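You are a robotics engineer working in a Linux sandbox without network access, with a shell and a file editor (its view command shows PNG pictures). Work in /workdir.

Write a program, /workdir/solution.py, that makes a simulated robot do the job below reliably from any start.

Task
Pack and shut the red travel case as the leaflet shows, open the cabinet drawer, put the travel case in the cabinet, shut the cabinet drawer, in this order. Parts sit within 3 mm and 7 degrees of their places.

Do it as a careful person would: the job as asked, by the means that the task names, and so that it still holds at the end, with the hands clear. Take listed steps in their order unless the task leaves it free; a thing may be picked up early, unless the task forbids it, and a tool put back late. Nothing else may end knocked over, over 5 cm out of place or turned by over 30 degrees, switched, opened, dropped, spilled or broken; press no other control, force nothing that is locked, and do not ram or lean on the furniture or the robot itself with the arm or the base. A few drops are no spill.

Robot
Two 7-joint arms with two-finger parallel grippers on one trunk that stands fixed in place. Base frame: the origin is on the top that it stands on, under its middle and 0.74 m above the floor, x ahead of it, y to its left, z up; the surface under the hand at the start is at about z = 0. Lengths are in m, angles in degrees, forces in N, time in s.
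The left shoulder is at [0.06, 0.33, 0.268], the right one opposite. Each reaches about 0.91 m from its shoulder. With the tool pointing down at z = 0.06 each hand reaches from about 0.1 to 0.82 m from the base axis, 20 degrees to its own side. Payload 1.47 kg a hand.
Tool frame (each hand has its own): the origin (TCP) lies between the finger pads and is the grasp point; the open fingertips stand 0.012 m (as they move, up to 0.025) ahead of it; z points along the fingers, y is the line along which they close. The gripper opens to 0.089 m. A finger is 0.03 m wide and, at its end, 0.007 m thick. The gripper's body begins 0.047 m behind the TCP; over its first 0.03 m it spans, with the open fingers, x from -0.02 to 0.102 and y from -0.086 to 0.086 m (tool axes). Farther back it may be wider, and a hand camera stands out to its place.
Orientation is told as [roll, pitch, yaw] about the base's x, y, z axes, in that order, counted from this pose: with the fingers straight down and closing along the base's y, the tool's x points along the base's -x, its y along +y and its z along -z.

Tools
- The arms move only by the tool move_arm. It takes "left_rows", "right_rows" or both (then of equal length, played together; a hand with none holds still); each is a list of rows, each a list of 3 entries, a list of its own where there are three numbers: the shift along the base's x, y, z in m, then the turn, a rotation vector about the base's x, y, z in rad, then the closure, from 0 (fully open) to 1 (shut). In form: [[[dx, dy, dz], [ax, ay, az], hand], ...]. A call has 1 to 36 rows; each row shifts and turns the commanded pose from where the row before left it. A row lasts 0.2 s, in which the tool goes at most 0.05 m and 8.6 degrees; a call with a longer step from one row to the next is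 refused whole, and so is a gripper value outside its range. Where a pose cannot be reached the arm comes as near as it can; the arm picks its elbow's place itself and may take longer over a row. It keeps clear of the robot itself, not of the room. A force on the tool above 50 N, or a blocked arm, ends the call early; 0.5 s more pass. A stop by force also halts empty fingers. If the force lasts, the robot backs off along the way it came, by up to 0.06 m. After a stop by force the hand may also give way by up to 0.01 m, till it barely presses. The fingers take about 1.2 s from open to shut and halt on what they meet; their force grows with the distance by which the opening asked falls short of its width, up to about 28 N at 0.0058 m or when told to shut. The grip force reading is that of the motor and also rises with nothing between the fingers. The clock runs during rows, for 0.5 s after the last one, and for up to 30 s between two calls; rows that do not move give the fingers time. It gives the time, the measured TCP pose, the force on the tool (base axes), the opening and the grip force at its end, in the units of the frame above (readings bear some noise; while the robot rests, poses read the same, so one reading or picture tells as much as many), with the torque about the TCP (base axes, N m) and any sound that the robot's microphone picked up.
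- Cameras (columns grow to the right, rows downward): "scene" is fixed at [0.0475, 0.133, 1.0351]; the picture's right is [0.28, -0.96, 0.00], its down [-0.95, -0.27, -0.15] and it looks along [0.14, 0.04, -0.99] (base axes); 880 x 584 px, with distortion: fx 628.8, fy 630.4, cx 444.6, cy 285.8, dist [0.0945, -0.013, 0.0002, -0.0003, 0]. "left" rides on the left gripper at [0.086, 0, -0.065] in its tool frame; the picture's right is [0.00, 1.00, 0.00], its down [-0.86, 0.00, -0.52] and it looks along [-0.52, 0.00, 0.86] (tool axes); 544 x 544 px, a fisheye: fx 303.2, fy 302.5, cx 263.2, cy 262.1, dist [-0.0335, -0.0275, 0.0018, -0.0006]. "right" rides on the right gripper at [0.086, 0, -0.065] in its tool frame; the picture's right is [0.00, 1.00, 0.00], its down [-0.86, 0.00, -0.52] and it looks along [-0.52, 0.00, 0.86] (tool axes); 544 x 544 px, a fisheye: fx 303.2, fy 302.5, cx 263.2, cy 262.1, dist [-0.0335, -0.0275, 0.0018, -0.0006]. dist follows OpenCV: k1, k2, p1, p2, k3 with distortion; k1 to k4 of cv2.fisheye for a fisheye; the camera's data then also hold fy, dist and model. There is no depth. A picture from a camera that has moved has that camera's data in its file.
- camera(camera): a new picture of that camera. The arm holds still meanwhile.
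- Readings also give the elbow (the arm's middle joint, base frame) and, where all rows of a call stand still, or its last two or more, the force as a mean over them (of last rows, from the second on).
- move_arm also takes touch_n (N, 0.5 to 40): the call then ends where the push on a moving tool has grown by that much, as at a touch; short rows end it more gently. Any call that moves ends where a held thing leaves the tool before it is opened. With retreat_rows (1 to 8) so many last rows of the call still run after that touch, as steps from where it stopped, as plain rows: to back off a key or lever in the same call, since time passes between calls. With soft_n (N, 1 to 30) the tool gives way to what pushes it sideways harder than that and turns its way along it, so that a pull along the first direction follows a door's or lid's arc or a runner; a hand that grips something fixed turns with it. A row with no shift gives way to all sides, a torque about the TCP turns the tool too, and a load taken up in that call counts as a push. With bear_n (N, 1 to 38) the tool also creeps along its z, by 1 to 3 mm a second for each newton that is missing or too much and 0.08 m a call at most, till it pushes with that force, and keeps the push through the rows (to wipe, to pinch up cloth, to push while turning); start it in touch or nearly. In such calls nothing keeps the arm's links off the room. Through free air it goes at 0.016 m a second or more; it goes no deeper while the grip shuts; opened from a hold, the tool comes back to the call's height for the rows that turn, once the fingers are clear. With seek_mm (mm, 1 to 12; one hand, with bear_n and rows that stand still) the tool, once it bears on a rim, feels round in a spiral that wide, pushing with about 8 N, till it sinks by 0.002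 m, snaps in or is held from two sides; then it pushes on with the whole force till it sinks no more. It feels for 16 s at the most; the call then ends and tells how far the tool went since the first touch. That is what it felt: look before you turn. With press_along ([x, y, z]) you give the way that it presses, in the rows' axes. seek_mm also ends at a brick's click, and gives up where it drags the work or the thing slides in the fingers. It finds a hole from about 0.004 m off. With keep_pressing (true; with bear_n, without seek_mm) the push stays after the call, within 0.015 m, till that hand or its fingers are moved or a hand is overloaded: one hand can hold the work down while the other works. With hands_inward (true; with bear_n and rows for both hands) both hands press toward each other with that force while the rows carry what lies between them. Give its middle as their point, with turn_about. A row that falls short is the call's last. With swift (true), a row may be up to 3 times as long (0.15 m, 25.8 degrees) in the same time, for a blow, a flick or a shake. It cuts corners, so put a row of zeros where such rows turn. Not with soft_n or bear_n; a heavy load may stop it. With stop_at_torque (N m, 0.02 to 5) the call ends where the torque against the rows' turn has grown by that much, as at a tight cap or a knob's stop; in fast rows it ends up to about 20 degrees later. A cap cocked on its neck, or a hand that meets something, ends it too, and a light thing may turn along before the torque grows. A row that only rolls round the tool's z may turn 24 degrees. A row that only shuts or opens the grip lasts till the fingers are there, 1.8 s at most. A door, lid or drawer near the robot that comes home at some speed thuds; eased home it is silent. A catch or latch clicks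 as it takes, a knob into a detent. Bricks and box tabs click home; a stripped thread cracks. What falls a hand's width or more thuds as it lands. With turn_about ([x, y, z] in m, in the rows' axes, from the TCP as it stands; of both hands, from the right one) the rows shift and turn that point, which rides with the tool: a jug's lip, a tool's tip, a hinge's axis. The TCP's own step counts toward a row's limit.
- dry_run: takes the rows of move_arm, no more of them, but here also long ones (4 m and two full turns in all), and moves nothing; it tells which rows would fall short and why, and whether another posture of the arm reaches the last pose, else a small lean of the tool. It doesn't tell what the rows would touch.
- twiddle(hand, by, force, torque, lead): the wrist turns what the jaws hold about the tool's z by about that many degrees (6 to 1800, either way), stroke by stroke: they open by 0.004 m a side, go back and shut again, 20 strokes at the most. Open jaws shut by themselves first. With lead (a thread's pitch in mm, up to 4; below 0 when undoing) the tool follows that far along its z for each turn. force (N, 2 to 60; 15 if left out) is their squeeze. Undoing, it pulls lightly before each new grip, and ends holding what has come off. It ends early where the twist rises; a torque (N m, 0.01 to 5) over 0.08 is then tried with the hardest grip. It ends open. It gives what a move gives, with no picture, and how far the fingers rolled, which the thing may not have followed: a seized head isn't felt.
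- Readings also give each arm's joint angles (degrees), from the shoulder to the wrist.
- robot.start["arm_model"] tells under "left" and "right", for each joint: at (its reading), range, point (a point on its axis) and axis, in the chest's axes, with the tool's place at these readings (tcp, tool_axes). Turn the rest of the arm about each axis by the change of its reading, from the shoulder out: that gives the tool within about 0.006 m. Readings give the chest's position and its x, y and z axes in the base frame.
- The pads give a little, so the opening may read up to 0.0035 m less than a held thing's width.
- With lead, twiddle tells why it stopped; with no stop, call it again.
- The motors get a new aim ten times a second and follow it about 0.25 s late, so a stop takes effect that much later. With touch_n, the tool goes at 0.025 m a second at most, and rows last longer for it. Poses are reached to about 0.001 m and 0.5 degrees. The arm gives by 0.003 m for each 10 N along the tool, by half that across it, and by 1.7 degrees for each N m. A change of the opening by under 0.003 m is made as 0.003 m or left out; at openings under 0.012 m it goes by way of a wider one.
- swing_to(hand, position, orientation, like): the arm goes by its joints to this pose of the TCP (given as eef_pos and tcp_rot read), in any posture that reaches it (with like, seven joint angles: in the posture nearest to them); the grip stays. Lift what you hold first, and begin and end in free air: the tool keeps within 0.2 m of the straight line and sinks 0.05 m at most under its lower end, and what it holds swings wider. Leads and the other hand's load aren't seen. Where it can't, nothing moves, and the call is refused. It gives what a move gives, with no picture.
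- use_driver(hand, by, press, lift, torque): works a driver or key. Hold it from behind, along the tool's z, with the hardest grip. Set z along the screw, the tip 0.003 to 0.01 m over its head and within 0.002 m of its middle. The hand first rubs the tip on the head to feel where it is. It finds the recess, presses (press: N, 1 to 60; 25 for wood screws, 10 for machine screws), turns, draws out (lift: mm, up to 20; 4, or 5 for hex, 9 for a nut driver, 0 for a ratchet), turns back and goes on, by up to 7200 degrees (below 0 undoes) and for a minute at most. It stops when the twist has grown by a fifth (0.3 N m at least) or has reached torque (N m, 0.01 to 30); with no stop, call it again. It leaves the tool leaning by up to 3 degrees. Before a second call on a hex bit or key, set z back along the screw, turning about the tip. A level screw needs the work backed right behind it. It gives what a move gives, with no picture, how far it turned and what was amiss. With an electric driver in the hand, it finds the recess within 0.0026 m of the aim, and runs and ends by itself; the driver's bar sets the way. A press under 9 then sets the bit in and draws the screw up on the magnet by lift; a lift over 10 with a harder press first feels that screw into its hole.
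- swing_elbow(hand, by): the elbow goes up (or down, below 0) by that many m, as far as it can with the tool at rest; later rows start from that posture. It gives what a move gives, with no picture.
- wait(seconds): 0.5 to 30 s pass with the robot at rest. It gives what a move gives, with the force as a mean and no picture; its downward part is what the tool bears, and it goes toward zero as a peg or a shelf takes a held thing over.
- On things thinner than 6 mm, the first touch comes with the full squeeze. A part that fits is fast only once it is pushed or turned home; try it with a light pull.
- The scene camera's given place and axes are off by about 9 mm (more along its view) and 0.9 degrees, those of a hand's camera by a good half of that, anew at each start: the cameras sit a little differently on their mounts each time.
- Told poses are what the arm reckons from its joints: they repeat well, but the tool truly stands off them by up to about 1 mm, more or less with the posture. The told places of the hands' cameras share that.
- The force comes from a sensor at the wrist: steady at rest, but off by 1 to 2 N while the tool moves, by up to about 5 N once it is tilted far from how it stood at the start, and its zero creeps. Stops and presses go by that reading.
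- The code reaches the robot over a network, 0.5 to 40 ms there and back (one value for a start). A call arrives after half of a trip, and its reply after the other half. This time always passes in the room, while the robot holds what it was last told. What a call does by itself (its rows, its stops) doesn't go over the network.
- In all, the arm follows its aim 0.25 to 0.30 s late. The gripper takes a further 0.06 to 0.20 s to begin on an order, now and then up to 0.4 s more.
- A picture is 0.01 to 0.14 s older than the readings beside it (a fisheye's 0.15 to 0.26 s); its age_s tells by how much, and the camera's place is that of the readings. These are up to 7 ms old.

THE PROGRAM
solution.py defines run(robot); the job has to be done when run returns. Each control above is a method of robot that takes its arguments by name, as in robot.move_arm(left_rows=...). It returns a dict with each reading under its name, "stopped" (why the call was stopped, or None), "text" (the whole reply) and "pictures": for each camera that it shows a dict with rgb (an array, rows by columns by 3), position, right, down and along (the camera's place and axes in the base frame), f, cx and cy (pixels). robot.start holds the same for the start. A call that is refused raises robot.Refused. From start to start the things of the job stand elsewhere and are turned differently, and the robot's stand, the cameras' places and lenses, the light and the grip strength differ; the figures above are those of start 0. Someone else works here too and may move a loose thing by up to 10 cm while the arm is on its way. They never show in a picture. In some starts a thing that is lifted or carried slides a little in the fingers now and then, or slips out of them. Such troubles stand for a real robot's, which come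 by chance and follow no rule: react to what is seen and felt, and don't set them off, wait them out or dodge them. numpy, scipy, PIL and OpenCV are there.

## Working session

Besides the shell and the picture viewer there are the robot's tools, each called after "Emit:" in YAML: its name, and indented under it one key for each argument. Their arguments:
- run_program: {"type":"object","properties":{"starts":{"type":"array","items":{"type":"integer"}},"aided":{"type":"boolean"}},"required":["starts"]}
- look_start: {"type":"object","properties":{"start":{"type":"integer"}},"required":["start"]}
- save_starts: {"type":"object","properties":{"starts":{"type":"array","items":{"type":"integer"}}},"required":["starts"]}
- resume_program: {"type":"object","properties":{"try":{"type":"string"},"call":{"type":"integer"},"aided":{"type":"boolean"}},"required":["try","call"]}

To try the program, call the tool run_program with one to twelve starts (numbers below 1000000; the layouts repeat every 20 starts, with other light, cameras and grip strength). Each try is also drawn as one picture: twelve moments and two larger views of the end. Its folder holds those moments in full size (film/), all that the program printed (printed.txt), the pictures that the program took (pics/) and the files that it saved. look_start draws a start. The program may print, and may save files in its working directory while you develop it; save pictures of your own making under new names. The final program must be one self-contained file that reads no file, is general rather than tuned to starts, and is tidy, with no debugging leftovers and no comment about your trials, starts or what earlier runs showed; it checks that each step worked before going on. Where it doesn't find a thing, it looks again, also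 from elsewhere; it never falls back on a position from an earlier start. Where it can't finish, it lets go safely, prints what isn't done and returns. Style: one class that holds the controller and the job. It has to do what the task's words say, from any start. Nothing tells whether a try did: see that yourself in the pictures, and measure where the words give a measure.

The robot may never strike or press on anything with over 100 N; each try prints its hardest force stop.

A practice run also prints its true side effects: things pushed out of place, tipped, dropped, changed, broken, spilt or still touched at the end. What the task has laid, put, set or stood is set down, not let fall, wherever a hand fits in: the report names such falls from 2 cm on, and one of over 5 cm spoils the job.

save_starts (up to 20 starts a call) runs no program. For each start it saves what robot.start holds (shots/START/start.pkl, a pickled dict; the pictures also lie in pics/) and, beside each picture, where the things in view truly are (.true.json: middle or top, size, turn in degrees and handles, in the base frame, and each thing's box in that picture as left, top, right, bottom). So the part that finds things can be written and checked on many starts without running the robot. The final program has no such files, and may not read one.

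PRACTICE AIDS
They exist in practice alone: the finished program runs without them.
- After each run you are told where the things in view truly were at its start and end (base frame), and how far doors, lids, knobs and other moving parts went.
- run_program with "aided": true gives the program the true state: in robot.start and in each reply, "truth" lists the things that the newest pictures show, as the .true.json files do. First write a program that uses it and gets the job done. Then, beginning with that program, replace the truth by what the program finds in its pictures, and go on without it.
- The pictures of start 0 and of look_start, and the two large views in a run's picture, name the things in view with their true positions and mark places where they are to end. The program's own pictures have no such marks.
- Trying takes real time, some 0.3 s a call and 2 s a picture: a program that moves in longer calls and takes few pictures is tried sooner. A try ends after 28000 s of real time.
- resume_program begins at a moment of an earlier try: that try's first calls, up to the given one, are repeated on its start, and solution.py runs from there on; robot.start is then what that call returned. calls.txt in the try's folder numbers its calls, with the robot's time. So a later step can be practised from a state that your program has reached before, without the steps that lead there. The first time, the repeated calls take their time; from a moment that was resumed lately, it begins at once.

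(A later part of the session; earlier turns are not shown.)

```bash
cd /workdir && cat dev/c_vis.py dev/d_plan.py
```

```text
# ------------------------------------------------------------------------------------- vision

def colours(rgb):
    """How much each pixel has of the colours of the things, balanced on the grey table."""
    image = cv2.GaussianBlur(rgb.astype(np.float32), (0, 0), .7) + 1
    darkest, brightest = image.min(2), image.max(2)
    grey = (darkest > .62 * brightest) & (darkest > 60)
    red, green, blue = np.moveaxis(image / (np.median(image[grey], 0) if grey.any() else 150), 2, 0)
    warm, yellow = np.log(red / green), np.log(green / blue)
    brass = ramp(yellow, .6, .9) * ramp(warm, .55, .4)
    return {'green': green,
            'warm': ramp(warm, .1, .25),
            'red': ramp(warm, .3, .6) * ramp(yellow, .35, .15),
            'pink': ramp(warm, .08, .3) * ramp(yellow, .35, .15),
            'orange': ramp(warm, .3, .55) * ramp(yellow, .12, .35),
            'brass': brass,
            'brown': ramp(warm + yellow, 0, .1) * ramp(warm, .6, .45) * ramp(green, .65, .5),
            'blue': ramp(yellow, -.15, -.35),
            'black': ramp(warm, .6, .3) * ramp(green, .55, .4),
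            'light': np.maximum(ramp(np.maximum(green, blue), .3, .55), brass)}


def make_view(picture, pose, gap, mount):
    """A hand's picture with its colours and the part of it that the gripper leaves free."""
    frame = Rotation.from_matrix([picture['right'], picture['down'], picture['along']]).as_matrix()
    view = {**picture, **colours(picture['rgb']), 'origin': 1000 * np.array(picture['position']),
            'frame': frame, 'mount': mount}
    rows, columns = np.indices(picture['rgb'].shape[:2])
    view['seen'] = np.float32((np.hypot(columns - picture['cx'], rows - picture['cy']) < 295) & (rows < 440))
    tip, inner = fingertip(gap) + 3, gap / 2 - 2
    section = [(inner, tip), (inner + 13, tip), (inner + 22, tip - 35), (85, -47), (inner, -47)]
    for side in (1, -1):
        view = without(view, pose[:3] + [[x, side * y, z] for x in (-17, 17) for y, z in section] @ axes(pose).T)
    return view


def without(view, corners):
    """A view that disregards what a body with these corners covers."""
    return {**view, 'seen': cv2.fillConvexPoly(view['seen'].copy(), cv2.convexHull(np.int32(project(view, corners))), 0)}


def on_red(view):
    """A view in which whatever is not the case's lining counts as a tool's colour."""
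    return {**view, 'light': 1 - view['red']}


def project(view, points):
    """Fisheye pixels of points; the view's mount corrects the camera's told place and axes."""
    turn = Rotation.from_rotvec(np.radians(view['mount'][3:])).as_matrix()
    x, y, z = np.moveaxis(((points - view['origin']) @ view['frame'].T - view['mount'][:3]) @ turn, -1, 0)
    radius = np.hypot(x, y) + 1e-9
    angle = np.minimum(np.arctan2(radius, z), 1.3)
    scale = angle * np.polyval([*view['dist'][::-1], 1], angle ** 2) / radius
    return np.stack([view['f'] * x * scale + view['cx'], view['fy'] * y * scale + view['cy']], -1)


def top_view(views, colour, points):
    """The mean colour at a grid of points, and which of them any view shows."""
    total = count = 0
    for view in views:
        pixels = project(view, points).astype(np.float32)
        seen = cv2.remap(view['seen'], pixels, None, cv2.INTER_LINEAR)
        total = total + seen * cv2.remap(view[colour].astype(np.float32), pixels, None, cv2.INTER_LINEAR)
        count = count + seen
    return total / np.maximum(count, 1), np.minimum(count, 1)


def stencils(polygons, rim, cell, radius):
    """Weights over the inside of polygons and over a rim round them."""
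    inside = np.zeros((8 * radius + 4,) * 2, np.uint8)
    cv2.fillPoly(inside, [np.int32(np.round(16 * (4 * (p / cell + radius) + 1.5))) for p in polygons], 1, shift=4)
    near = cv2.distanceTransform(1 - inside, cv2.DIST_L2, 5) <= 4 * rim / cell
    masks = [cv2.resize(np.float32(mask), None, fx=.25, fy=.25, interpolation=cv2.INTER_AREA)
             for mask in (inside, near & (inside == 0))]
    return [mask / max(mask.sum(), 1) for mask in masks]


def search(views, layers, centre, reach, yaws, cell, base):
    """The place on a grid round a centre at which the layers of a pattern fit best, and its score."""
    radius = int(max(np.linalg.norm(np.vstack(layer.polygons), axis=1).max() + layer.rim
                     for layer in layers) / cell) + 2
    far_x, far_y = np.broadcast_to(np.int32(np.divide(reach, cell)), 2)
    y, x = cell * np.mgrid[-far_y - radius:far_y + radius + 1, -far_x - radius:far_x + radius + 1]
    parts = []
    for colour, height, polygons, weight, rim in layers:
        image, seen = top_view(views, colour, at(centre, x, y, base + height)[..., :3])
        if colour == 'light':  # a light tool can't be told from the bare table behind it
            telling = 1 - cv2.morphologyEx(image, cv2.MORPH_OPEN, np.ones((int(8 / cell) * 2 + 1,) * 2))
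            image, seen = image * telling, seen * telling
        inside, around = stencils(polygons, rim, cell, radius)
        parts += [(2 * image - seen, weight * inside), (image, -weight * around)] if rim else [(image, weight * inside)]
    scores = []
    for yaw in yaws:
        turn = cv2.getRotationMatrix2D((radius, radius), -float(yaw), 1)
        scores.append(sum(cv2.matchTemplate(image, cv2.warpAffine(weights, turn, weights.shape), cv2.TM_CCORR)
                          for image, weights in parts))
    k, row, column = np.unravel_index(np.argmax(scores), np.shape(scores))
    return shifted(centre, cell * (column - far_x), cell * (row - far_y), yaws[k]), scores[k][row, column]


def match(views, name, centre, reach, spread, base=0.):
    """Where a thing is within a reach and a spread of yaw from a place, and how well it fits (up to 1)."""
    cell, layers = PATTERNS[name]
    place, _ = search(views, layers, centre, reach, np.arange(-spread, spread + 1, 5), 4 * cell, base)
    return search(views, layers, place, 6 * cell, np.arange(-5, 5.1, .5) if spread else [0], cell, base)


def silhouette(view, stations, place):
    """Pixels and pixel normals of a thing's outline as the camera sees it."""
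    x, y, nx, ny, low, high = stations.T
    foot, top, along, outside = project(view, np.array([
        at(place, x, y, low), at(place, x, y, high), at(place, x - ny, y + nx, high),
        at(place, x + nx, y + ny, high)])[..., :3])
    normals = unit((along - top)[:, ::-1] * [-1, 1])
    normals *= np.sign(dot(outside - top, normals))[:, None]
    return np.where((dot(foot - top, normals) > 0)[:, None], foot, top), normals


def trace(view, name, place, span):
    """The edges that a view shows within a span of pixels from a thing's outline."""
    colour, stations = EDGES[name]
    pixels, normals = silhouette(view, stations, place)
    offsets = np.arange(-span, span + .1, .25)
    lines = (pixels[:, None] + offsets[:, None] * normals[:, None]).T[::-1]
    fall = -4 * gaussian_filter1d(map_coordinates(view[colour], lines, order=1), 2, axis=0, order=1)
    best = fall.argmax(0)
    clear = (map_coordinates(view['seen'], lines, order=1).min(0) > .9) & (fall.max(0) > .05)
    clear &= (best > 0) & (best < len(offsets) - 1)
    return stations[clear], (pixels + offsets[best, None] * normals)[clear], normals[clear]


def solve(views, traces, place, mount, freedom, scale):
    """The place and, as far as it is free, the camera's mount that fit traced edges; and the misfit."""
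    def misfits(values):
        trial = mount + freedom * values[3:] * [5, 5, 5, .5, .5, .5]
        return np.concatenate([dot(silhouette({**view, 'mount': trial}, stations, place + values[:3])[0] - marks,
                                   normals) for view, (stations, marks, normals) in zip(views, traces)]
                              + [values * np.r_[.01, .01, .01, np.full(6, .3)]])

    result = least_squares(misfits, np.zeros(9), loss='cauchy', f_scale=scale, max_nfev=10 * len(views))
    return (place + result.x[:3], mount + freedom * result.x[3:] * [5, 5, 5, .5, .5, .5],
            np.median(abs(result.fun)))


def fit(view, name, place, freedom=0):
    """Refine a place on a thing's edges. Gives it with the traced edges, or None if they don't fit."""
    mount = view['mount']
    for span in (12, 6, 3, 2):
        edges = trace({**view, 'mount': mount}, name, place, span)
        if len(edges[0]) < 20:
            return None
        place, mount, misfit = solve([view], [edges], place, mount, freedom, max(.5, span / 5))
    return (place, edges) if misfit < .8 else None


# ----------------------------------------------------------------- where the hands have to go

def sighting(point, span, yaw, pitch):
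    """Poses from which the camera sees a point at that distance."""
    return by(at([*point[:2], 0], 0, 0, point[2], yaw, pitch), CAMERA + span * SIGHT)


def hinge_grip(case, x, flip):
    return at(case, x, 0, 34, flip)


def rest_grip(rest, end, flip):
    """Across the ends of the rails."""
    return at(rest, 0, 103 * end, 32, 90 + flip)


def withdrawal(pose, way):
    """From a grip back along the fingers, then up."""
    back = by(pose, [0, 0, way])
    return [back, raised(back, 35)]


def holder(case, z):
    """With the fingertips on the rims at the case's front end."""
    return at(case, -81, 0, z, 0, -25)


def lid_grip(case, lifted, side):
    """With a corner of the fingertips on the lid's end wall, when the lid is lifted by that angle."""
    cos, sin = np.cos(np.radians(lifted)), np.sin(np.radians(lifted))
    pitch = side * (46 + 8 * side - lifted)
    return by(at(case, 68.7, 36 * cos + 5.2 * sin, HINGE + 36 * sin - 5.2 * cos, 90 * side, pitch),
              [-15 * side, 0, 25.2])


def lid_arc(case, side, step):
    """The grips that raise the lid till it stands, and the two poses that leave it."""
    grips = [lid_grip(case, lifted, side) for lifted in range(0, 103, step)]
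    return np.array(grips + withdrawal(grips[-1], 18))


def astride(case, ajar, flip):
    """The pose and gap with a finger on either side of the edge of a lid that is ajar by that angle."""
    cos, sin = np.cos(np.radians(ajar)), np.sin(np.radians(ajar))
    gap = (10 * cos + HINGE) / sin + 4
    return at(case, 35, gap / 2 - 57 * cos - 1, HINGE + 57 * sin - 10 + fingertip(gap), flip), gap


def body_grip(shut, base, flip, pitch):
    """Across the shut case, down over the walls of its lower half."""
    return by(at(shut, 0, 0, base + 8.5, flip, pitch), [0, 0, fingertip(56)])


def drawer_grips():
    """Grips in the drawer's frame, as (pose, gap before, width, least opening of the drawer)."""
    knob = [(by(at([0, 0, 0], 0, -118, 44, 90 * side, -side * lean, roll), [0, 0, 12]), 45, 22, 0)
            for side, lean, roll in product((1, -1), (10, 25), (0, 20, -20, 35, -35))]
    panel = [(by(at([0, 0, 0], x, -83.5, 64, flip, pitch), [0, 0, 25]), 30, 12, 50)
             for x, flip, pitch in product((0, 70, -70), (0, 180), (0, 25))]
    return knob + panel


def packing_room(case, things):
    """The least margin of both hands' work at the open case."""
    work = [('left', holder(case, 32)), ('right', at(case, 41, 0, 75))]
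    work += [('right', at(case, x, y, 32, yaw)) for y in (-40, 40) for x, yaw in ((45, 0), (55, -90), (12, -90))]
    return np.min([room(hand, pose, things) for hand, pose in work]
                  + [clearance(footprint('case', case), things).min(-1)], 0)


def lid_room(hand, case, things):
    """The margin of a hand that raises and lowers the lid."""
    raising = [room(hand, lid_arc(case, side, 17), things).min(0) for side in (1, -1)]
    lowering = [room(hand, astride(case, 30, flip)[0], things) for flip in (0, 180)]
    return np.minimum(np.max(raising, 0), np.max(lowering, 0))


def drawer_strokes(cabinet, out, goal, things):
    """Ways to slide the drawer toward a goal as (hand, poses, gap, width, how far out at the end),
    first those that get farthest and have most room."""
    stops, strokes = np.linspace(out, goal, 12), []
    for hand, (grip, gap, width, least) in product(SIDE, drawer_grips()):
        poses = at(shifted(cabinet, 0, -stops), *grip)
        margins = np.minimum.accumulate(np.min([room(hand, poses, things), room(hand, withdrawal(poses, 45)[1], things),
                                                np.where(stops < least, -1, 30)], 0))
        most = (margins > 0).sum()
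        for count in range(most, 1, -3):
            worth = count + margins[count - 1] / 20 - abs(grip[5]) / 100
            strokes.append((-worth, (hand, poses[:count], gap, width, stops[count - 1])))
    return [stroke for _, stroke in sorted(strokes, key=lambda entry: entry[0])]


def drawer_limit(cabinet):
    """How far the drawer can come out without meeting a column of the robot."""
    stops = np.arange(DRAWER_TRAVEL + 1)
    free = np.min([distance(np.array([x, y, 0]), 'drawer', shifted(cabinet, 0, -stops)) - radius
                   for x, y, radius in COLUMNS], 0)
    return stops[free > -13].max(initial=0)


def berth_in_drawer(cabinet, out):
    """The place for the shut case at which a hand fits between the drawer's front and the cabinet."""
    return shifted(cabinet, 0, -163 + min((DRAWER_TRAVEL - out) / 2, 8))


def body_room(hand, shut, base, things):
    """The margin of the best grip across the shut case."""
    return np.max([room(hand, body_grip(shut, base, flip, pitch), things)
                   for flip, pitch in product((0, 180), BODY_PITCHES)], 0)


def picking_room(rest, things):
    return np.min([room('right', at(rest, 35, y, z), things) for y in (-80, 0, 80) for z in (43, 90)], 0)


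def sweep(start, goal):
    """Places along a straight slide, in the last but one axis."""
    return start + np.linspace(0, 1, 7)[:, None] * (goal - start)[..., None, :]


def spots(yaws):
    return grid(range(150, 451, 20), range(-260, 261, 20), yaws).T
```

```bash
cd /workdir && sed -n 1,340p dev/e_job.py
```

```text
class Job:
    """The controller of the two arms and the steps of the job."""

    def __init__(self, robot):
        self.robot = robot
        self.readings = robot.start
        self.aim = {hand: self.pose(hand) for hand in SIDE}
        self.opening = {hand: self.gap(hand) for hand in SIDE}
        self.mount = {hand: np.zeros(6) for hand in SIDE}
        self.load = {hand: [] for hand in SIDE}  # points of what a hand holds, in its tool frame
        self.level = 0.  # the table's height as the right arm tells it
        self.things = {}  # the places of all that stands on the table
        self.home = None  # where the rest belongs, once it is moved aside
        self.laid = set()  # the tools that have left the rest

    # ------------------------------------------------------------------------------ controller

    def pose(self, hand):
        return np.r_[1000 * np.array(self.readings[hand + '_eef_pos']), self.readings[hand + '_tcp_rot'][::-1]]

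    def gap(self, hand):
        return 1000 * self.readings[hand + '_finger_gap']

    def rows(self, hand, poses, pace, turn_pace):
        rows, last = [], self.aim[hand]
        closure = float(np.clip(1 - self.opening[hand] / FULL_GAP, 0, 1))
        for pose in poses:
            shift, turn = pose[:3] - last[:3], Rotation.from_matrix(axes(pose) @ axes(last).T).as_rotvec()
            count = int(max(np.linalg.norm(shift) / pace, np.degrees(np.linalg.norm(turn)) / turn_pace)) + 1
            rows += [[(shift / count / 1000).tolist(), (turn / count).tolist(), closure]] * count
            last = pose
        return rows

    def move(self, hand, poses, pace=45., touch=None):
        """Go through poses at so many mm a row. With touch, stop at that force and tell whether it came."""
        poses = np.atleast_2d(poses)
        rows = self.rows(hand, poses, pace, min(pace, 8.3))
        self.aim[hand] = poses[-1]
        for first in range(0, len(rows), 36):
            limits = {'touch_n': touch} if touch else {}
            reply = self.readings = self.robot.move_arm(**{hand + '_rows': rows[first:first + 36]}, **limits)
            if reply['stopped'] or 'short by' in reply['text']:
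                self.aim[hand] = self.pose(hand)
                if touch and 'as much as was asked' in str(reply['stopped']):
                    return True
                raise Setback(f"the {hand} arm stopped: {reply['stopped'] or 'out of reach'}")
        return False

    def trim(self, hand, tolerance=.3):
        """Take out what the tool still stands off its aim."""
        goal, pose = self.aim[hand], self.pose(hand)
        if np.linalg.norm(goal[:3] - pose[:3]) > tolerance:
            self.aim[hand] = pose
            self.move(hand, goal)

    def fingers(self, hand, gap):
        if gap != self.opening[hand]:
            self.opening[hand] = gap
            self.move(hand, self.aim[hand])
        return self.gap(hand)

    def reaches(self, hand, poses):
        poses = poses[np.unique(np.linspace(0, len(poses) - 1, 36).round().astype(int))]
        return 'short' not in self.robot.dry_run(**{hand + '_rows': self.rows(hand, poses, np.inf, np.inf)})['text']

    def travel(self, hand, goal, then=(), pace=45.):
        """Go to a pose over the top of things, if that and the poses to follow are in reach."""
        ways = []
        for way, cost in routes(hand, self.aim[hand], goal):
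            lack = np.maximum(10 - room(hand, way, self.things, self.load[hand]), 0)
            cruise = way[way[:, 2] == way[:, 2].max()]
            if lack.max() < 22 and hand_clearance(cruise, self.things, self.load[hand]).min() > 1:
                ways.append((cost + lack.max() + lack.mean(), way))
        for _, way in sorted(ways, key=lambda entry: entry[0])[:5]:
            if self.reaches(hand, np.array([*way, goal, *then])):
                self.move(hand, [*way, goal], pace)
                if abs(self.readings[hand + '_joint angles'][2]) > 30:
                    self.readings = self.robot.swing_elbow(hand=hand, by=.3)
                self.trim(hand, 1.2)
                return True
        return False

    def approach(self, hand, plans, but=(), cost=0., pace=45.):
        """Of several plans (option, step, pose), go to the start of the best one and give its index."""
        plans = np.array(plans, ndmin=3)
        turn = np.array([abs(winding(hand, plan[0]) - winding(hand, self.aim[hand])).max() for plan in plans])
        margins = room(hand, plans, self.obstacles(*but)).min(1)
        for index in np.argsort(cost + turn / 30 - np.minimum(margins, 15))[:6]:
            if margins[index] > -12 and self.travel(hand, plans[index, 0], plans[index, 1:], pace):
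                return index
        raise Setback(f'the {hand} arm finds no way there')

    def obstacles(self, *but):
        return {name: place for name, place in self.things.items() if name not in but}

    def park(self, hand):
        if np.linalg.norm(self.aim[hand][:3] - PARK[hand][:3]) > 20:
            self.approach(hand, PARK[hand])

    def touch_down(self, hand, pose):
        """Feel for a surface that the tool should meet at this pose; give the height at the touch."""
        if self.move(hand, raised(pose, 4), 5, touch=2) or not self.move(hand, raised(pose, -5), 1, touch=1.5):
            raise Setback('a surface is not where it seems')
        return self.pose(hand)[2]

    def grasp(self, hand, pose, gap, width):
        """Come down on a thing with the fingers at that gap, and close them on its width."""
        self.fingers(hand, gap)
        if self.move(hand, pose, 5, touch=3) and np.linalg.norm(self.aim[hand][:3] - pose[:3]) > min(width / 5, 4):
            raise Setback('the fingers met something on the way down')
        if not max(width - 4, .8) < self.fingers(hand, 0) < width + 2.5:
            self.release(hand, gap)
            raise Setback('the grip missed')

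    def release(self, hand, gap, rise=40):
        self.load[hand] = []
        self.fingers(hand, gap)
        self.move(hand, raised(self.aim[hand], np.array([12, rise])), 12)

    def take_along(self, hand, name):
        """Count a thing to the hand that has grasped it, no longer to the table."""
        points = footprint(name, self.things[name])
        self.load[hand] = (points - self.aim[hand][:3]) @ axes(self.aim[hand])
        return self.things.pop(name)

    def let_go(self):
        """Set down what is held where it is, and lift the hands off."""
        for hand in SIDE:
            self.aim[hand] = self.pose(hand)
            if len(self.load[hand]):
                self.move(hand, raised(self.aim[hand], 27 - self.aim[hand][2]), 4, touch=3)
            if self.aim[hand][2] < 110 or len(self.load[hand]):
                self.release(hand, self.gap(hand) + 8 if self.opening[hand] == 0 else self.opening[hand], 60)

    # --------------------------------------------------------------------------------- looking

    def picture(self, hand):
        self.readings = self.robot.wait(seconds=.6)
        picture = self.robot.camera(camera=hand)['pictures'][hand]
        return make_view(picture, self.pose(hand), self.gap(hand), self.mount[hand])

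    def look(self, hand, point, span):
        """A view from straight above a point, with little turning of the hand."""
        turn, pitch = grid(range(-180, 180, 20), (18, 6, 30))
        poses = by(at([*point[:2], self.aim[hand][3]], 0, 0, point[2] + span, turn, pitch), CAMERA)
        self.approach(hand, poses[:, None], cost=abs(pitch - 18) / 4)
        return self.picture(hand)

    def locate(self, hand, name, span=160, base=0.):
        """Look closely at a thing, following it if it has been moved. Gives the last view."""
        for far in (0, 1, 0, 1, 0):
            known = self.things[name]
            view = self.look(hand, [*known[:2], base + 10], span + 150 * far)
            place = self.recognise(view, name, known, 60 + 100 * far, base)
            if place is not None:
                self.things[name] = place
                if not far and np.linalg.norm(place[:2] - known[:2]) < 30:
                    return view
        raise Setback(f'the {name} is not to be seen')

    def recognise(self, view, name, near, reach, base=0.):
        """The place of a thing if a view shows it within a reach of a place, else None."""
        place, score = match([view], name, near, reach, 60, base)
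        if score < .3:
            return None
        if name in EDGES:
            place, _ = fit(view, name, place, not view['mount'].any()) or (None, None)
        return place

    def follow_case(self, view):
        """Update the open case's place from a view, or from a new one. Gives the view that showed it."""
        place = self.recognise(view, 'case', self.things['case'], 25)
        if place is None:
            return self.locate('right', 'case')
        self.things['case'] = place
        return view

    def survey(self):
        """Find the things from high above, from more places as long as one is missing."""
        views = [make_view(self.robot.start['pictures'][hand], self.aim[hand], self.gap(hand), self.mount[hand])
                 for hand in SIDE] if self.readings is self.robot.start else []
        for hand in SIDE:
            self.move(hand, raised(self.aim[hand], max(330 - self.aim[hand][2], 0)))
        for count, (hand, x, y) in enumerate(LOOKOUTS):
            if count > 1:
                self.park(OTHER[hand])
            azimuth = bearing(hand, np.array([x, y]))
            self.readings = self.robot.swing_to(hand=hand, position=[x / 1000, y / 1000, .33], orientation=[0, 15, 180],
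                                                like=[-SIDE[hand] * azimuth, -30, 0, 110, 0, 80, -SIDE[hand] * azimuth])
            self.aim[hand] = self.pose(hand)
            views.append(self.picture(hand))
            if count > 0:
                found = {name: match(views, name, np.array([400., 0, -90]), (600, 350), spread)
                         for name, spread in (('case', 180), ('rest', 180), ('cabinet', 80), ('leaflet', 60))}
                self.things = {name: place for name, (place, score) in found.items() if score > .25}
                if len(self.things) == len(found):
                    self.things['drawer'] = self.things['cabinet']
                    return
        raise Setback('not seen: ' + ', '.join(name for name in found if name not in self.things))

    def calibrate(self, hand):
        """Find how the hand's camera truly sits, from views of the open case from all sides."""
        self.park(OTHER[hand])
        self.mount[hand][:] = 0
        self.locate(hand, 'case', 190)
        views, traces = [], []
        for twist, span, pitch, aside in ((260, 170, 18, 55), (260, 170, 18, -55), (180, 240, 18, 0),
                                          (100, 170, 18, 55), (100, 170, 18, -55), (150, 150, 0, 0)):
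            point = np.r_[self.things['case'][:2], 10]
            turn, lean = grid((0, 20, -20, 45, -45), (0, 12, -12, 25, -25))
            poses = by(sighting(point, span, bearing(hand, point) - twist + turn, pitch + lean), [0, aside, 0])
            self.approach(hand, poses[:, None], cost=abs(turn) / 8 + abs(lean) / 4)
            views.append(self.picture(hand))
            found = fit(views[-1], 'case', match(views[-1:], 'case', self.things['case'], 20, 5)[0], 1)
            if not found:
                raise Setback('the case does not show clearly')
            traces.append(found[1])
        place, mount, misfit = solve(views, traces, self.things['case'], self.mount[hand], 1, .5)
        if misfit > .45:
            raise Setback('the views of the case disagree')
        self.things['case'], self.mount[hand][:] = place, mount

    # ----------------------------------------------------------------------------- making room

    def plan_table(self):
        """Places for the case and the rest at which the hands have room, moving both little."""
        fixed, case, rest = self.obstacles('case', 'rest'), self.things['case'], self.things['rest']
        cases = np.vstack([case, spots(range(-140, -39, 10))])
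        case_worth = np.minimum(packing_room(cases, fixed), 22) - 100 * (abs(wrap(cases[:, 2] + 90)) > 51)
        case_worth += np.clip(np.max([lid_room(hand, cases, fixed) for hand in SIDE], 0), 0, 15) / 3
        case_worth[0] += 4
        rests = np.vstack([rest, rest + grid(range(-100, 241, 20), range(-300, 161, 20), range(-60, 61, 20)).T])
        rests = rests[(picking_room(rests, fixed) > 0) | (np.arange(len(rests)) == 0)]
        slides = sweep(rest, rests)
        dragging = np.max([room('right', rest_grip(slides, end, flip), fixed).min(1)
                           for end, flip in product((1, -1), (0, 180))], 0)
        dragging = np.minimum(dragging, clearance(footprint('rest', slides[:, 1:]), fixed).min((1, 2)) + 5)
        dragging[0] = np.inf
        rest_worth = np.minimum(np.minimum(picking_room(rests, fixed), dragging), 22)
        rest_worth -= np.linalg.norm((rests - rest) * [1, 1, 3], axis=1) / 50
        rest_worth[0] += 8
        cases, case_worth = cases[case_worth > 0], case_worth[case_worth > 0]
        keep = np.argsort(-rest_worth)[:300]
        rests, rest_worth = rests[keep], rest_worth[keep]
        if not len(cases):
            raise Setback('there is no room to work at the case')
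        apart = np.array([distance(footprint('case', cases), 'rest', place).min(-1) for place in rests])
        worth = rest_worth[:, None] + case_worth + np.minimum(apart - 30, 0)
        r, c = np.unravel_index(worth.argmax(), worth.shape)
        return cases[c], rests[r]

    def arrange(self):
        """Bring the case and the rest to where the two hands can work on them."""
        self.park('left')
        self.locate('right', 'rest', 230)
        case, rest = self.plan_table()
        if np.linalg.norm(rest - self.things['rest']) > 1:
            swept = footprint('rest', sweep(self.things['rest'], rest)).reshape(-1, 3)
            if distance(swept, 'case', self.things['case']).min() < 15:
                asides = np.vstack([case, spots(case[2:])])
                free = np.min([distance(swept, 'case', asides[:, None]).min(-1) - 10,
                               room('right', hinge_grip(asides, 5, 0), self.obstacles('case')),
                               clearance(footprint('case', asides), self.obstacles('case')).min(-1)], 0)
                self.move_case(asides[np.argmax(np.minimum(free, 15) - np.linalg.norm(asides - case, axis=1) / 50)])
            self.drag_rest(rest)
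        self.move_case(case)

    def move_case(self, goal):
        """Carry the open case by its hinge, beside the tools if it holds any."""
        for _ in range(3):
            self.locate('right', 'case')
            off = self.things['case'] - goal
            if np.linalg.norm(off[:2]) < 8 and abs(wrap(off[2])) < 5:
                return
            x, flip = grid((38,) if self.laid else (5, 38, -48), (0, 180))
            here, there = hinge_grip(self.things['case'], x, flip), hinge_grip(goal, x, flip)
            plans = np.stack([raised(here, 25), here], 1)
            ending = np.minimum(room('right', there, self.obstacles('case')), 15)
            index = self.approach('right', plans, ['case'], abs(x) / 10 - ending)
            self.grasp('right', here[index], 26, 7)
            self.carry('right', 'case', goal, there[index], 15)
            self.release('right', 22)
        raise Setback('the case does not stay where it is put')

    def carry(self, hand, name, goal, pose, height):
        """Lift the grasped case, take it to a place and lower it till it stands."""
        width = self.gap(hand)
        self.take_along(hand, name)
        try:
            self.move(hand, raised(self.aim[hand], 12), 5)
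            self.approach(hand, raised(pose, height), [name, 'drawer', 'cabinet'], pace=25)
            if abs(self.gap(hand) - width) > 3:
                raise Setback('the case has slipped')
            self.move(hand, raised(pose, -2), 3, touch=3)
        finally:
            self.things[name] = goal + np.r_[self.aim[hand][:2] - pose[:2], self.aim[hand][3] - pose[3]]

    def drag_rest(self, goal):
        """Slide the rest over the table by the end of its rails."""
        for _ in range(3):
            self.locate('right', 'rest', 230)
            start = self.things['rest']
            if np.linalg.norm(start - goal) < 8:
                return
            plans = [rest_grip(sweep(start, goal), end, flip) for end, flip in product((1, -1), (0, 180))]
            plan = plans[self.approach('right', [[raised(plan[0], 30), *plan] for plan in plans], ['rest'])]
            self.grasp('right', plan[0], 62, 41)
            self.home = start if self.home is None else self.home
            self.things['rest'] = goal
            self.move('right', plan, 5, touch=12)
            self.release('right', 55)
        raise Setback('the rest does not stay where it is put')

    # --------------------------------------------------------------------------------- packing

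    def feel_level(self):
        """Touch the floor of the case, to know heights as the right arm tells them."""
        self.fingers('right', 0)
        pose = at(self.things['case'], 35, -29, BASE_FLOOR + fingertip(0))
        self.approach('right', [raised(pose, 20), pose], ['case'])
        self.level = self.touch_down('right', pose) - pose[2]
        self.release('right', 30)

    def pack(self, tool):
        """Bring a tool from the rest under its loop."""
        self.park('left')
        if tool.name not in self.laid:
            self.pick(tool)
            self.lay(tool)
        self.push_home(tool)

    def pick(self, tool):
        grip_x, grip_z = tool.grip
        for _ in range(3):
            berth = shifted(self.things['rest'], 0, tool.berth)
            self.approach('right', at(berth, grip_x, 0, 90))
            self.fingers('right', tool.width + 14)
            view = self.picture('right')
            place, score = match([view], tool.name, berth, (8, 8), 10, RAIL_TOP)
```

```bash
cd /workdir && sed -n 340,680p dev/e_job.py
```

```text
            place, score = match([view], tool.name, berth, (8, 8), 10, RAIL_TOP)
            if score > .35:
                break
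            self.locate('right', 'rest', 230)
        else:
            raise Setback(f'the {tool.name} is not to be seen')
        gap = tool.width + 14
        pose = at(place, 28, 0, RAIL_TOP + fingertip(gap))
        self.move('right', raised(pose, 12), 15)
        rail = self.touch_down('right', pose)
        pose = at(place, grip_x, 0, rail + grip_z)
        self.move('right', [raised(self.aim['right'], 1), at(place, grip_x, 0, rail + max(grip_z, 1)), pose], 8)
        self.grasp('right', pose, gap, tool.width)
        depth = self.pose('right')[2] - rail + fingertip(gap)
        self.load['right'] = [[x, 0, depth] for x in (grip_x + tool.length / 2, grip_x - tool.length / 2)]
        self.move('right', raised(pose, 20), 6)

    def tip_in_hand(self, view, tool):
        """The underside of the held tool's tip, in the tool frame."""
        pose, depth = self.pose('right'), self.load['right'][0][2]
        held = np.r_[pose[:2], pose[3]]
        place, score = match([on_red(view)], tool.name, shifted(held, -tool.grip[0]), (8, 2), 0, pose[2] - depth)
        if score < .25 or self.gap('right') < max(tool.width - 4, .8):
            raise Setback(f'the {tool.name} is not in the hand as it should be')
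        x, y = local(held, shifted(place, -tool.length / 2))
        return np.array([-x, y, depth])

    def lay(self, tool):
        """Slide the tip of the held tool into its loop and let it lie on the case's floor."""
        self.approach('right', at(self.things['case'], 68, -28.8, 64), pace=35)
        view = self.picture('right')
        tip = self.tip_in_hand(view, tool)
        if self.follow_case(view) is not view:
            self.approach('right', at(self.things['case'], 68, -28.8, 64), pace=35)
        floor = tool.floor + self.level
        depth, first, last, skew = tool.feed

        def tip_at(inside, z, pitch=first, yaw=.7 * skew):
            return by(at(self.things['case'], LOOP_MOUTH - inside, tool.lane, z, yaw, pitch), tip)

        self.move('right', tip_at(-3, floor + 4), 10)
        self.trim('right')
        self.move('right', tip_at(-3, floor - 1), 1, touch=1.5)
        if self.move('right', [tip_at(min(depth, 14), floor - .5), tip_at(depth, floor - .3, last, skew)], 2, touch=5):
            self.move('right', raised(self.aim['right'], .5))
        self.laid.add(tool.name)
        self.release('right', max(12, tool.width + 3.5))

    def lie_of(self, view, tool):
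        """The place of a tool in or near its lane, in the case's frame."""
        case = self.things['case']
        loop = at(case, *grid((-27.5, -16), (tool.lane - 9, tool.lane + 9), (tool.floor, tool.floor + tool.height + 2)))
        place, score = match([on_red(without(view, loop[:, :3]))], tool.name, shifted(case, 0, tool.lane), (34, 5), 10, tool.floor)
        if score < .2:
            raise Setback(f'the {tool.name} is not in its lane')
        return np.r_[local(case, place), wrap(place[2] - case[2])]

    def push_home(self, tool):
        """Push a laid tool through its loop till it is seen to be in its place."""
        goal = LOOP_X - 1.7 + tool.heel[0]
        for count in range(7):
            view = self.follow_case(self.look('right', at(self.things['case'], -5, tool.lane, 10)[:3], 150))
            lie = self.lie_of(view, tool)
            left = lie[0] - LOOP_X
            if abs(left) < 1.3 + .15 * count and abs(lie[1] - tool.lane) < 2 and abs(lie[2]) < 5.5:
                return
            if count and abs(left) < 6:
                goal -= .8 * left
            if left < 0 or lie[0] + tool.length / 2 > 58:
                self.drag(tool, lie, -min(left - 1, 15))
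            else:
                self.push(tool, lie, goal)
        raise Setback(f'the {tool.name} does not go into its place')

    @contextmanager
    def case_held(self):
        case = self.things['case']
        self.fingers('left', 58)
        self.approach('left', holder(case, 42), ['case'])
        if not self.move('left', holder(case, 27), 1.5, touch=3):
            raise Setback('the left hand missed the case')
        self.move('left', raised(self.aim['left'], -2.5))
        yield
        self.move('left', holder(case, 50), 10)
        self.park('left')

    def push(self, tool, lie, goal):
        """Push a tool's rear end to a goal with the back of a finger, steering it onto the middle
        of its lane. A rear end close to the wall is started with the other finger outside the wall."""
        heel_x, heel_y, _ = shifted(lie, tool.heel[0])
        gap, goal = (0, goal) if heel_x < 50.5 else (24, 42)
        start = heel_x + np.clip((52 if gap == 0 else 59) - heel_x, 1.5, 5)
        steer = np.clip(1.45 * (tool.lane - heel_y), -9, 9)
        y = np.sign(tool.lane) * np.clip(abs(tool.lane) - 4, 21 + abs(steer) / 2, 36 - abs(steer) / 2)
        z = tool.floor + tool.heel[1] + self.level + fingertip(gap)
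        xs = np.array([start, start, heel_x, (heel_x + 3 * goal) / 4, goal]) + FINGER + gap / 2
        plans = np.array([at(self.things['case'], xs, y + steer * np.array([-.5, -.5, -.5, .5, .5]),
                             z + np.array([15, 0, 0, 0, 0]), yaw) for yaw in (-90, 90)])
        plan = plans[self.approach('right', plans, ['case'])]
        self.fingers('right', gap)
        with self.case_held():
            if self.move('right', plan[1], 2, touch=2):
                plan[2:, 2] = self.aim['right'][2] + .4
            self.move('right', plan[2:], 3, touch=12)
            back = self.aim['right'] + 2 * unit(plan[1] - plan[2])
            self.move('right', [back, raised(back, 25)], 12)

    def drag(self, tool, lie, way):
        """Slide a tool along its lane with the fingertips pressed on its back."""
        x = min(lie[0] + tool.length / 2 - 22, 45) if way < 0 else 2
        y = np.sign(tool.lane) * np.clip(abs(lie[1] + (x - lie[0]) * np.tan(np.radians(lie[2]))), 13, 44.5)
        z = tool.floor + tool.height + self.level + fingertip(0)
        plans = np.array([at(self.things['case'], x + np.array([0, 0, way]), y, z + np.array([15, 0, 0]), yaw)
                          for yaw in (180, 0)])
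        plan = plans[self.approach('right', plans, ['case'], np.array([0, 20]))]
        self.fingers('right', 0)
        with self.case_held():
            plan[1:, 2] = self.touch_down('right', plan[1]) - 1.5
            self.move('right', plan[1:], 2)
            self.move('right', raised(plan[2], 25), 12)

    # --------------------------------------------------------------------------------- the lid

    def shut_case(self):
        """Swing the lid over and press it home, till the case is seen and felt to be shut."""
        hand = 'right'
        for _ in range(4):
            seen = self.sight_case(hand)
            if seen == 'case':
                hand = self.make_room_for_lid()
                self.raise_lid(hand)
            elif seen and self.press_lid(hand):
                return
            self.lower_lid(hand)
        raise Setback('the lid does not shut')

    def sight_case(self, hand):
        """Look at the case and keep it under the name of the state that it is seen in. Gives that
        name, or None if it looks neither open nor shut, as when its lid stands."""
        self.park(OTHER[hand])
        state = 'case' if 'case' in self.things else 'shut case'
        hinge = shifted(self.things[state], 0, HALF * (state == 'shut case'))
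        for span, reach in ((220, 60), (340, 170)):
            view = self.look(hand, at(hinge, 0, -15, 10)[:3], span)
            for name, place in (('case', hinge), ('shut case', shifted(hinge, 0, -HALF))):
                place = self.recognise(view, name, place, reach)
                if place is not None:
                    self.things = {**self.obstacles('case', 'shut case'), name: place}
                    return name
        if state == 'case':
            raise Setback('the case is not to be seen')

    def make_room_for_lid(self):
        """Move the case if no hand has room to swing its lid. Gives the hand that is to do it."""
        others, case = self.obstacles('case'), self.things['case']
        cases = np.vstack([case, spots(range(-180, 180, 15))])
        margins = np.array([lid_room(hand, cases, others) for hand in SIDE])
        if margins[:, 0].max() > 4:
            return list(SIDE)[margins[:, 0].argmax()]
        free = np.min([margins.max(0), clearance(footprint('case', cases), others).min(-1) - 10,
                       np.max([room('right', hinge_grip(cases, 38, flip), others) for flip in (0, 180)], 0)], 0)
        effort = np.linalg.norm(cases[:, :2] - case[:2], axis=1) + abs(wrap(cases[:, 2] - case[2]))
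        best = np.argmax(np.minimum(free, 20) - effort / 30)
        self.move_case(cases[best])
        return list(SIDE)[margins[:, best].argmax()]

    def raise_lid(self, hand):
        """Pinch the lid's end wall and swing it up till it stands."""
        self.park(OTHER[hand])
        self.locate(hand, 'case')
        case = self.things['case']
        arcs = [lid_arc(case, side, 6) for side in (1, -1)]
        arc = arcs[self.approach(hand, [[raised(arc[0], 40), *arc] for arc in arcs], ['case'])]
        self.grasp(hand, arc[0], 13, 2.5)
        self.things = {**self.obstacles('case'), 'shut case': shifted(case, 0, -HALF)}
        self.move(hand, arc[1:-2], 5, touch=10)
        self.fingers(hand, 13)
        self.move(hand, withdrawal(self.aim[hand], 18), 12)

    def lower_lid(self, hand):
        """With a finger on either side of the standing lid's edge, tip it over and ease it down."""
        hinge = shifted(self.things['shut case'], 0, HALF)
        starts = at(hinge, 35, -3, 62, np.array([0, 180]))
        flip = 180 * self.approach(hand, np.stack([raised(starts, 50), starts], 1), ['shut case'])
        self.fingers(hand, 80)
        if self.move(hand, starts[flip // 180], 6, touch=3):
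            raise Setback('the fingers met the lid on the way down')
        self.fingers(hand, 45)
        for ajar in (78, 66, 54, 44, 36, 30, 25, 21):
            pose, self.opening[hand] = astride(hinge, ajar, flip)
            self.move(hand, pose, 4)
        aside = raised(self.aim[hand], 0)
        aside[:2] = shifted(np.r_[aside[:2], hinge[2]], 0, -5)[:2]
        self.move(hand, [aside, raised(aside, 50)], 4)

    def press_lid(self, hand, base=0.):
        """Press on the lid near its clasp, and tell whether it lies as low as a shut lid does."""
        self.fingers(hand, 0)
        poses = at(self.things['shut case'], 0, -8, base + SHUT_HEIGHT + fingertip(0), np.arange(0, 360, 90))
        pose = poses[self.approach(hand, np.stack([raised(poses, 60), poses], 1), ['shut case', 'drawer'])]
        shut = not self.move(hand, raised(pose, 4), 5, touch=3) and self.move(hand, raised(pose, -5), 1.5, touch=3)
        if shut:
            self.move(hand, raised(self.aim[hand], -3), 1.5)
        self.move(hand, raised(pose, 60), 15)
        return shut

    # ----------------------------------------------------------------------------- the cabinet

    def out(self):
        return -local(self.things['cabinet'], self.things['drawer'])[1]

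    def read_drawer(self, hand):
        """Look where the cabinet stands and how far its drawer is out."""
        self.park(OTHER[hand])
        for span, reach in ((290, 30), (350, 120), (250, 120)):
            view = self.look(hand, at(self.things['cabinet'], 0, -85, 44)[:3], span)
            cabinet = self.recognise(view, 'cabinet', self.things['cabinet'], reach)
            if cabinet is not None:
                for part, y, out, play in (('drawer', -88, 78, 62), ('knob', -112, 8, 10)):
                    place, score = match([view], part, shifted(cabinet, 0, y - out), (0, play), 0)
                    if score > .25:
                        out = np.clip(y - local(cabinet, place)[1], 0, DRAWER_TRAVEL)
                        self.things.update(cabinet=cabinet, drawer=shifted(cabinet, 0, -out))
                        return
        raise Setback('the drawer is not to be seen')

    def clear_drawers_way(self):
        """Have the shut case lie clear of the drawer, where a hand that reaches into it can take it."""
        self.read_drawer('left')
        cabinet = self.things['cabinet']
        out = drawer_limit(cabinet)
        others = {**self.obstacles('shut case'), 'drawer': shifted(cabinet, 0, -out)}
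        places = np.vstack([self.things['shut case'], spots(range(-90, 90, 30))])
        reaching = [np.minimum(body_room(hand, places, 0, others),
                               body_room(hand, berth_in_drawer(cabinet, out), DRAWER_FLOOR, {})) for hand in SIDE]
        free = np.minimum(np.max(reaching, 0), clearance(footprint('shut case', places), others).min(-1) - 15)
        if free[0] < 8:
            now = self.obstacles('shut case')
            carrying = np.array([body_room(hand, places, 0, now) for hand in SIDE])
            carrying = np.minimum(carrying, carrying[:, :1])
            best = np.argmax(np.minimum(np.minimum(free, carrying.max(0)), 20)
                             - np.linalg.norm(places[:, :2] - places[0, :2], axis=1) / 40)
            hand = list(SIDE)[carrying[:, best].argmax()]
            self.put(hand, places[best], 0, 15)
            self.locate(hand, 'shut case', 200)

    def slide_drawer(self, opening):
        """Pull the drawer out as far as it comes, or push it home; with a new grip where room ends."""
        hand = 'left'
        for _ in range(5):
            self.read_drawer(hand)
            goal = drawer_limit(self.things['cabinet']) if opening else 0
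            if abs(self.out() - goal) < 2.5:
                return
            hand = self.stroke(goal)
        raise Setback('the drawer does not go all the way')

    def stroke(self, goal):
        """Slide the drawer toward a goal with one grip, and give the hand that did it."""
        cabinet, start = self.things['cabinet'], self.out()
        for hand, poses, gap, width, out in drawer_strokes(cabinet, start, goal, self.obstacles('drawer'))[:30]:
            self.park(OTHER[hand])
            if self.travel(hand, withdrawal(poses[0], 45)[0], [*poses, *withdrawal(poses[-1], 45)]):
                self.grasp(hand, poses[0], gap, width)
                way, end = unit(poses[-1] - poses[0]), self.aim[hand] + poses[-1] - poses[0]
                self.things['drawer'] = shifted(cabinet, 0, -out)
                if not self.move(hand, end - min(6, abs(out - start)) * way, 5, touch=7):
                    self.move(hand, end + {0: 4, DRAWER_TRAVEL: 2}.get(out, 0) * way, 1, touch=4)
                self.fingers(hand, gap)
                self.move(hand, withdrawal(self.aim[hand], 45), 15)
                return hand
        raise Setback('no hand reaches the drawer')

    def put(self, hand, goal, base, height):
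        """Take the shut case across its width, and set it down at a place from that height."""
        self.park(OTHER[hand])
        self.locate(hand, 'shut case', 200)
        flip, turn, pitch = grid((0, 180), (0, 180), BODY_PITCHES)
        here, there = body_grip(self.things['shut case'], 0, flip, pitch), body_grip(goal, base, flip + turn, pitch)
        ending = np.minimum(room(hand, there, {} if base else self.obstacles('shut case')), 25)
        swing = np.array([abs(winding(hand, a) - winding(hand, b))[0] for a, b in zip(here, there)])
        index = self.approach(hand, np.stack([raised(here, 35), here], 1), ['shut case'], pitch / 10 + swing / 30 - ending)
        self.grasp(hand, here[index], 75, 56)
        self.carry(hand, 'shut case', goal + [0, 0, turn[index]], there[index], height)
        self.release(hand, 63, height + 20)

    def stow_case(self):
        """Set the shut case down in the open drawer."""
        berth = berth_in_drawer(self.things['cabinet'], self.out())
        margins = {hand: min(body_room(hand, self.things['shut case'], 0, self.obstacles('shut case')),
                             body_room(hand, berth, DRAWER_FLOOR, {})) for hand in SIDE}
        hand = max(margins, key=margins.get)
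        self.read_drawer(hand)
        self.put(hand, berth_in_drawer(self.things['cabinet'], self.out()), DRAWER_FLOOR, 66)
        self.locate(hand, 'shut case', 220, DRAWER_FLOOR)
        del self.things['shut case']

    # --------------------------------------------------------------------------------- the job

    def tidy_up(self):
        """Slide the rest back to where it stood, and take the hands away."""
        self.park('left')
        if self.home is not None:
            self.drag_rest(self.home)
        self.park('right')

    def steps(self):
        return [('find the things', self.survey),
                ("calibrate the right hand's camera", partial(self.calibrate, 'right')),
                ('make room to work', self.arrange),
                ('feel the height of the case', self.feel_level),
                ("calibrate the left hand's camera", partial(self.calibrate, 'left')),
                *[(f'pack the {tool.name}', partial(self.pack, tool)) for tool in TOOLS],
                ('shut the case', self.shut_case),
                ("clear the drawer's way", self.clear_drawers_way),
                ('open the drawer', partial(self.slide_drawer, True)),
                ('put the case in the drawer', self.stow_case),
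                ('shut the drawer', partial(self.slide_drawer, False)),
                ('tidy up', self.tidy_up)]

    def run(self):
        steps = self.steps()
        for index, (name, step) in enumerate(steps):
            for _ in range(4):
                try:
                    step()
                    break
                except (Setback, self.robot.Refused) as setback:
                    print(f'{name}: {setback}')
                    with suppress(Setback, self.robot.Refused):
                        self.let_go()
            else:
                print('Not done: ' + ', '.join(name for name, _ in steps[index:]))
                return
        print('Done.')


def run(robot):
    Job(robot).run()
```

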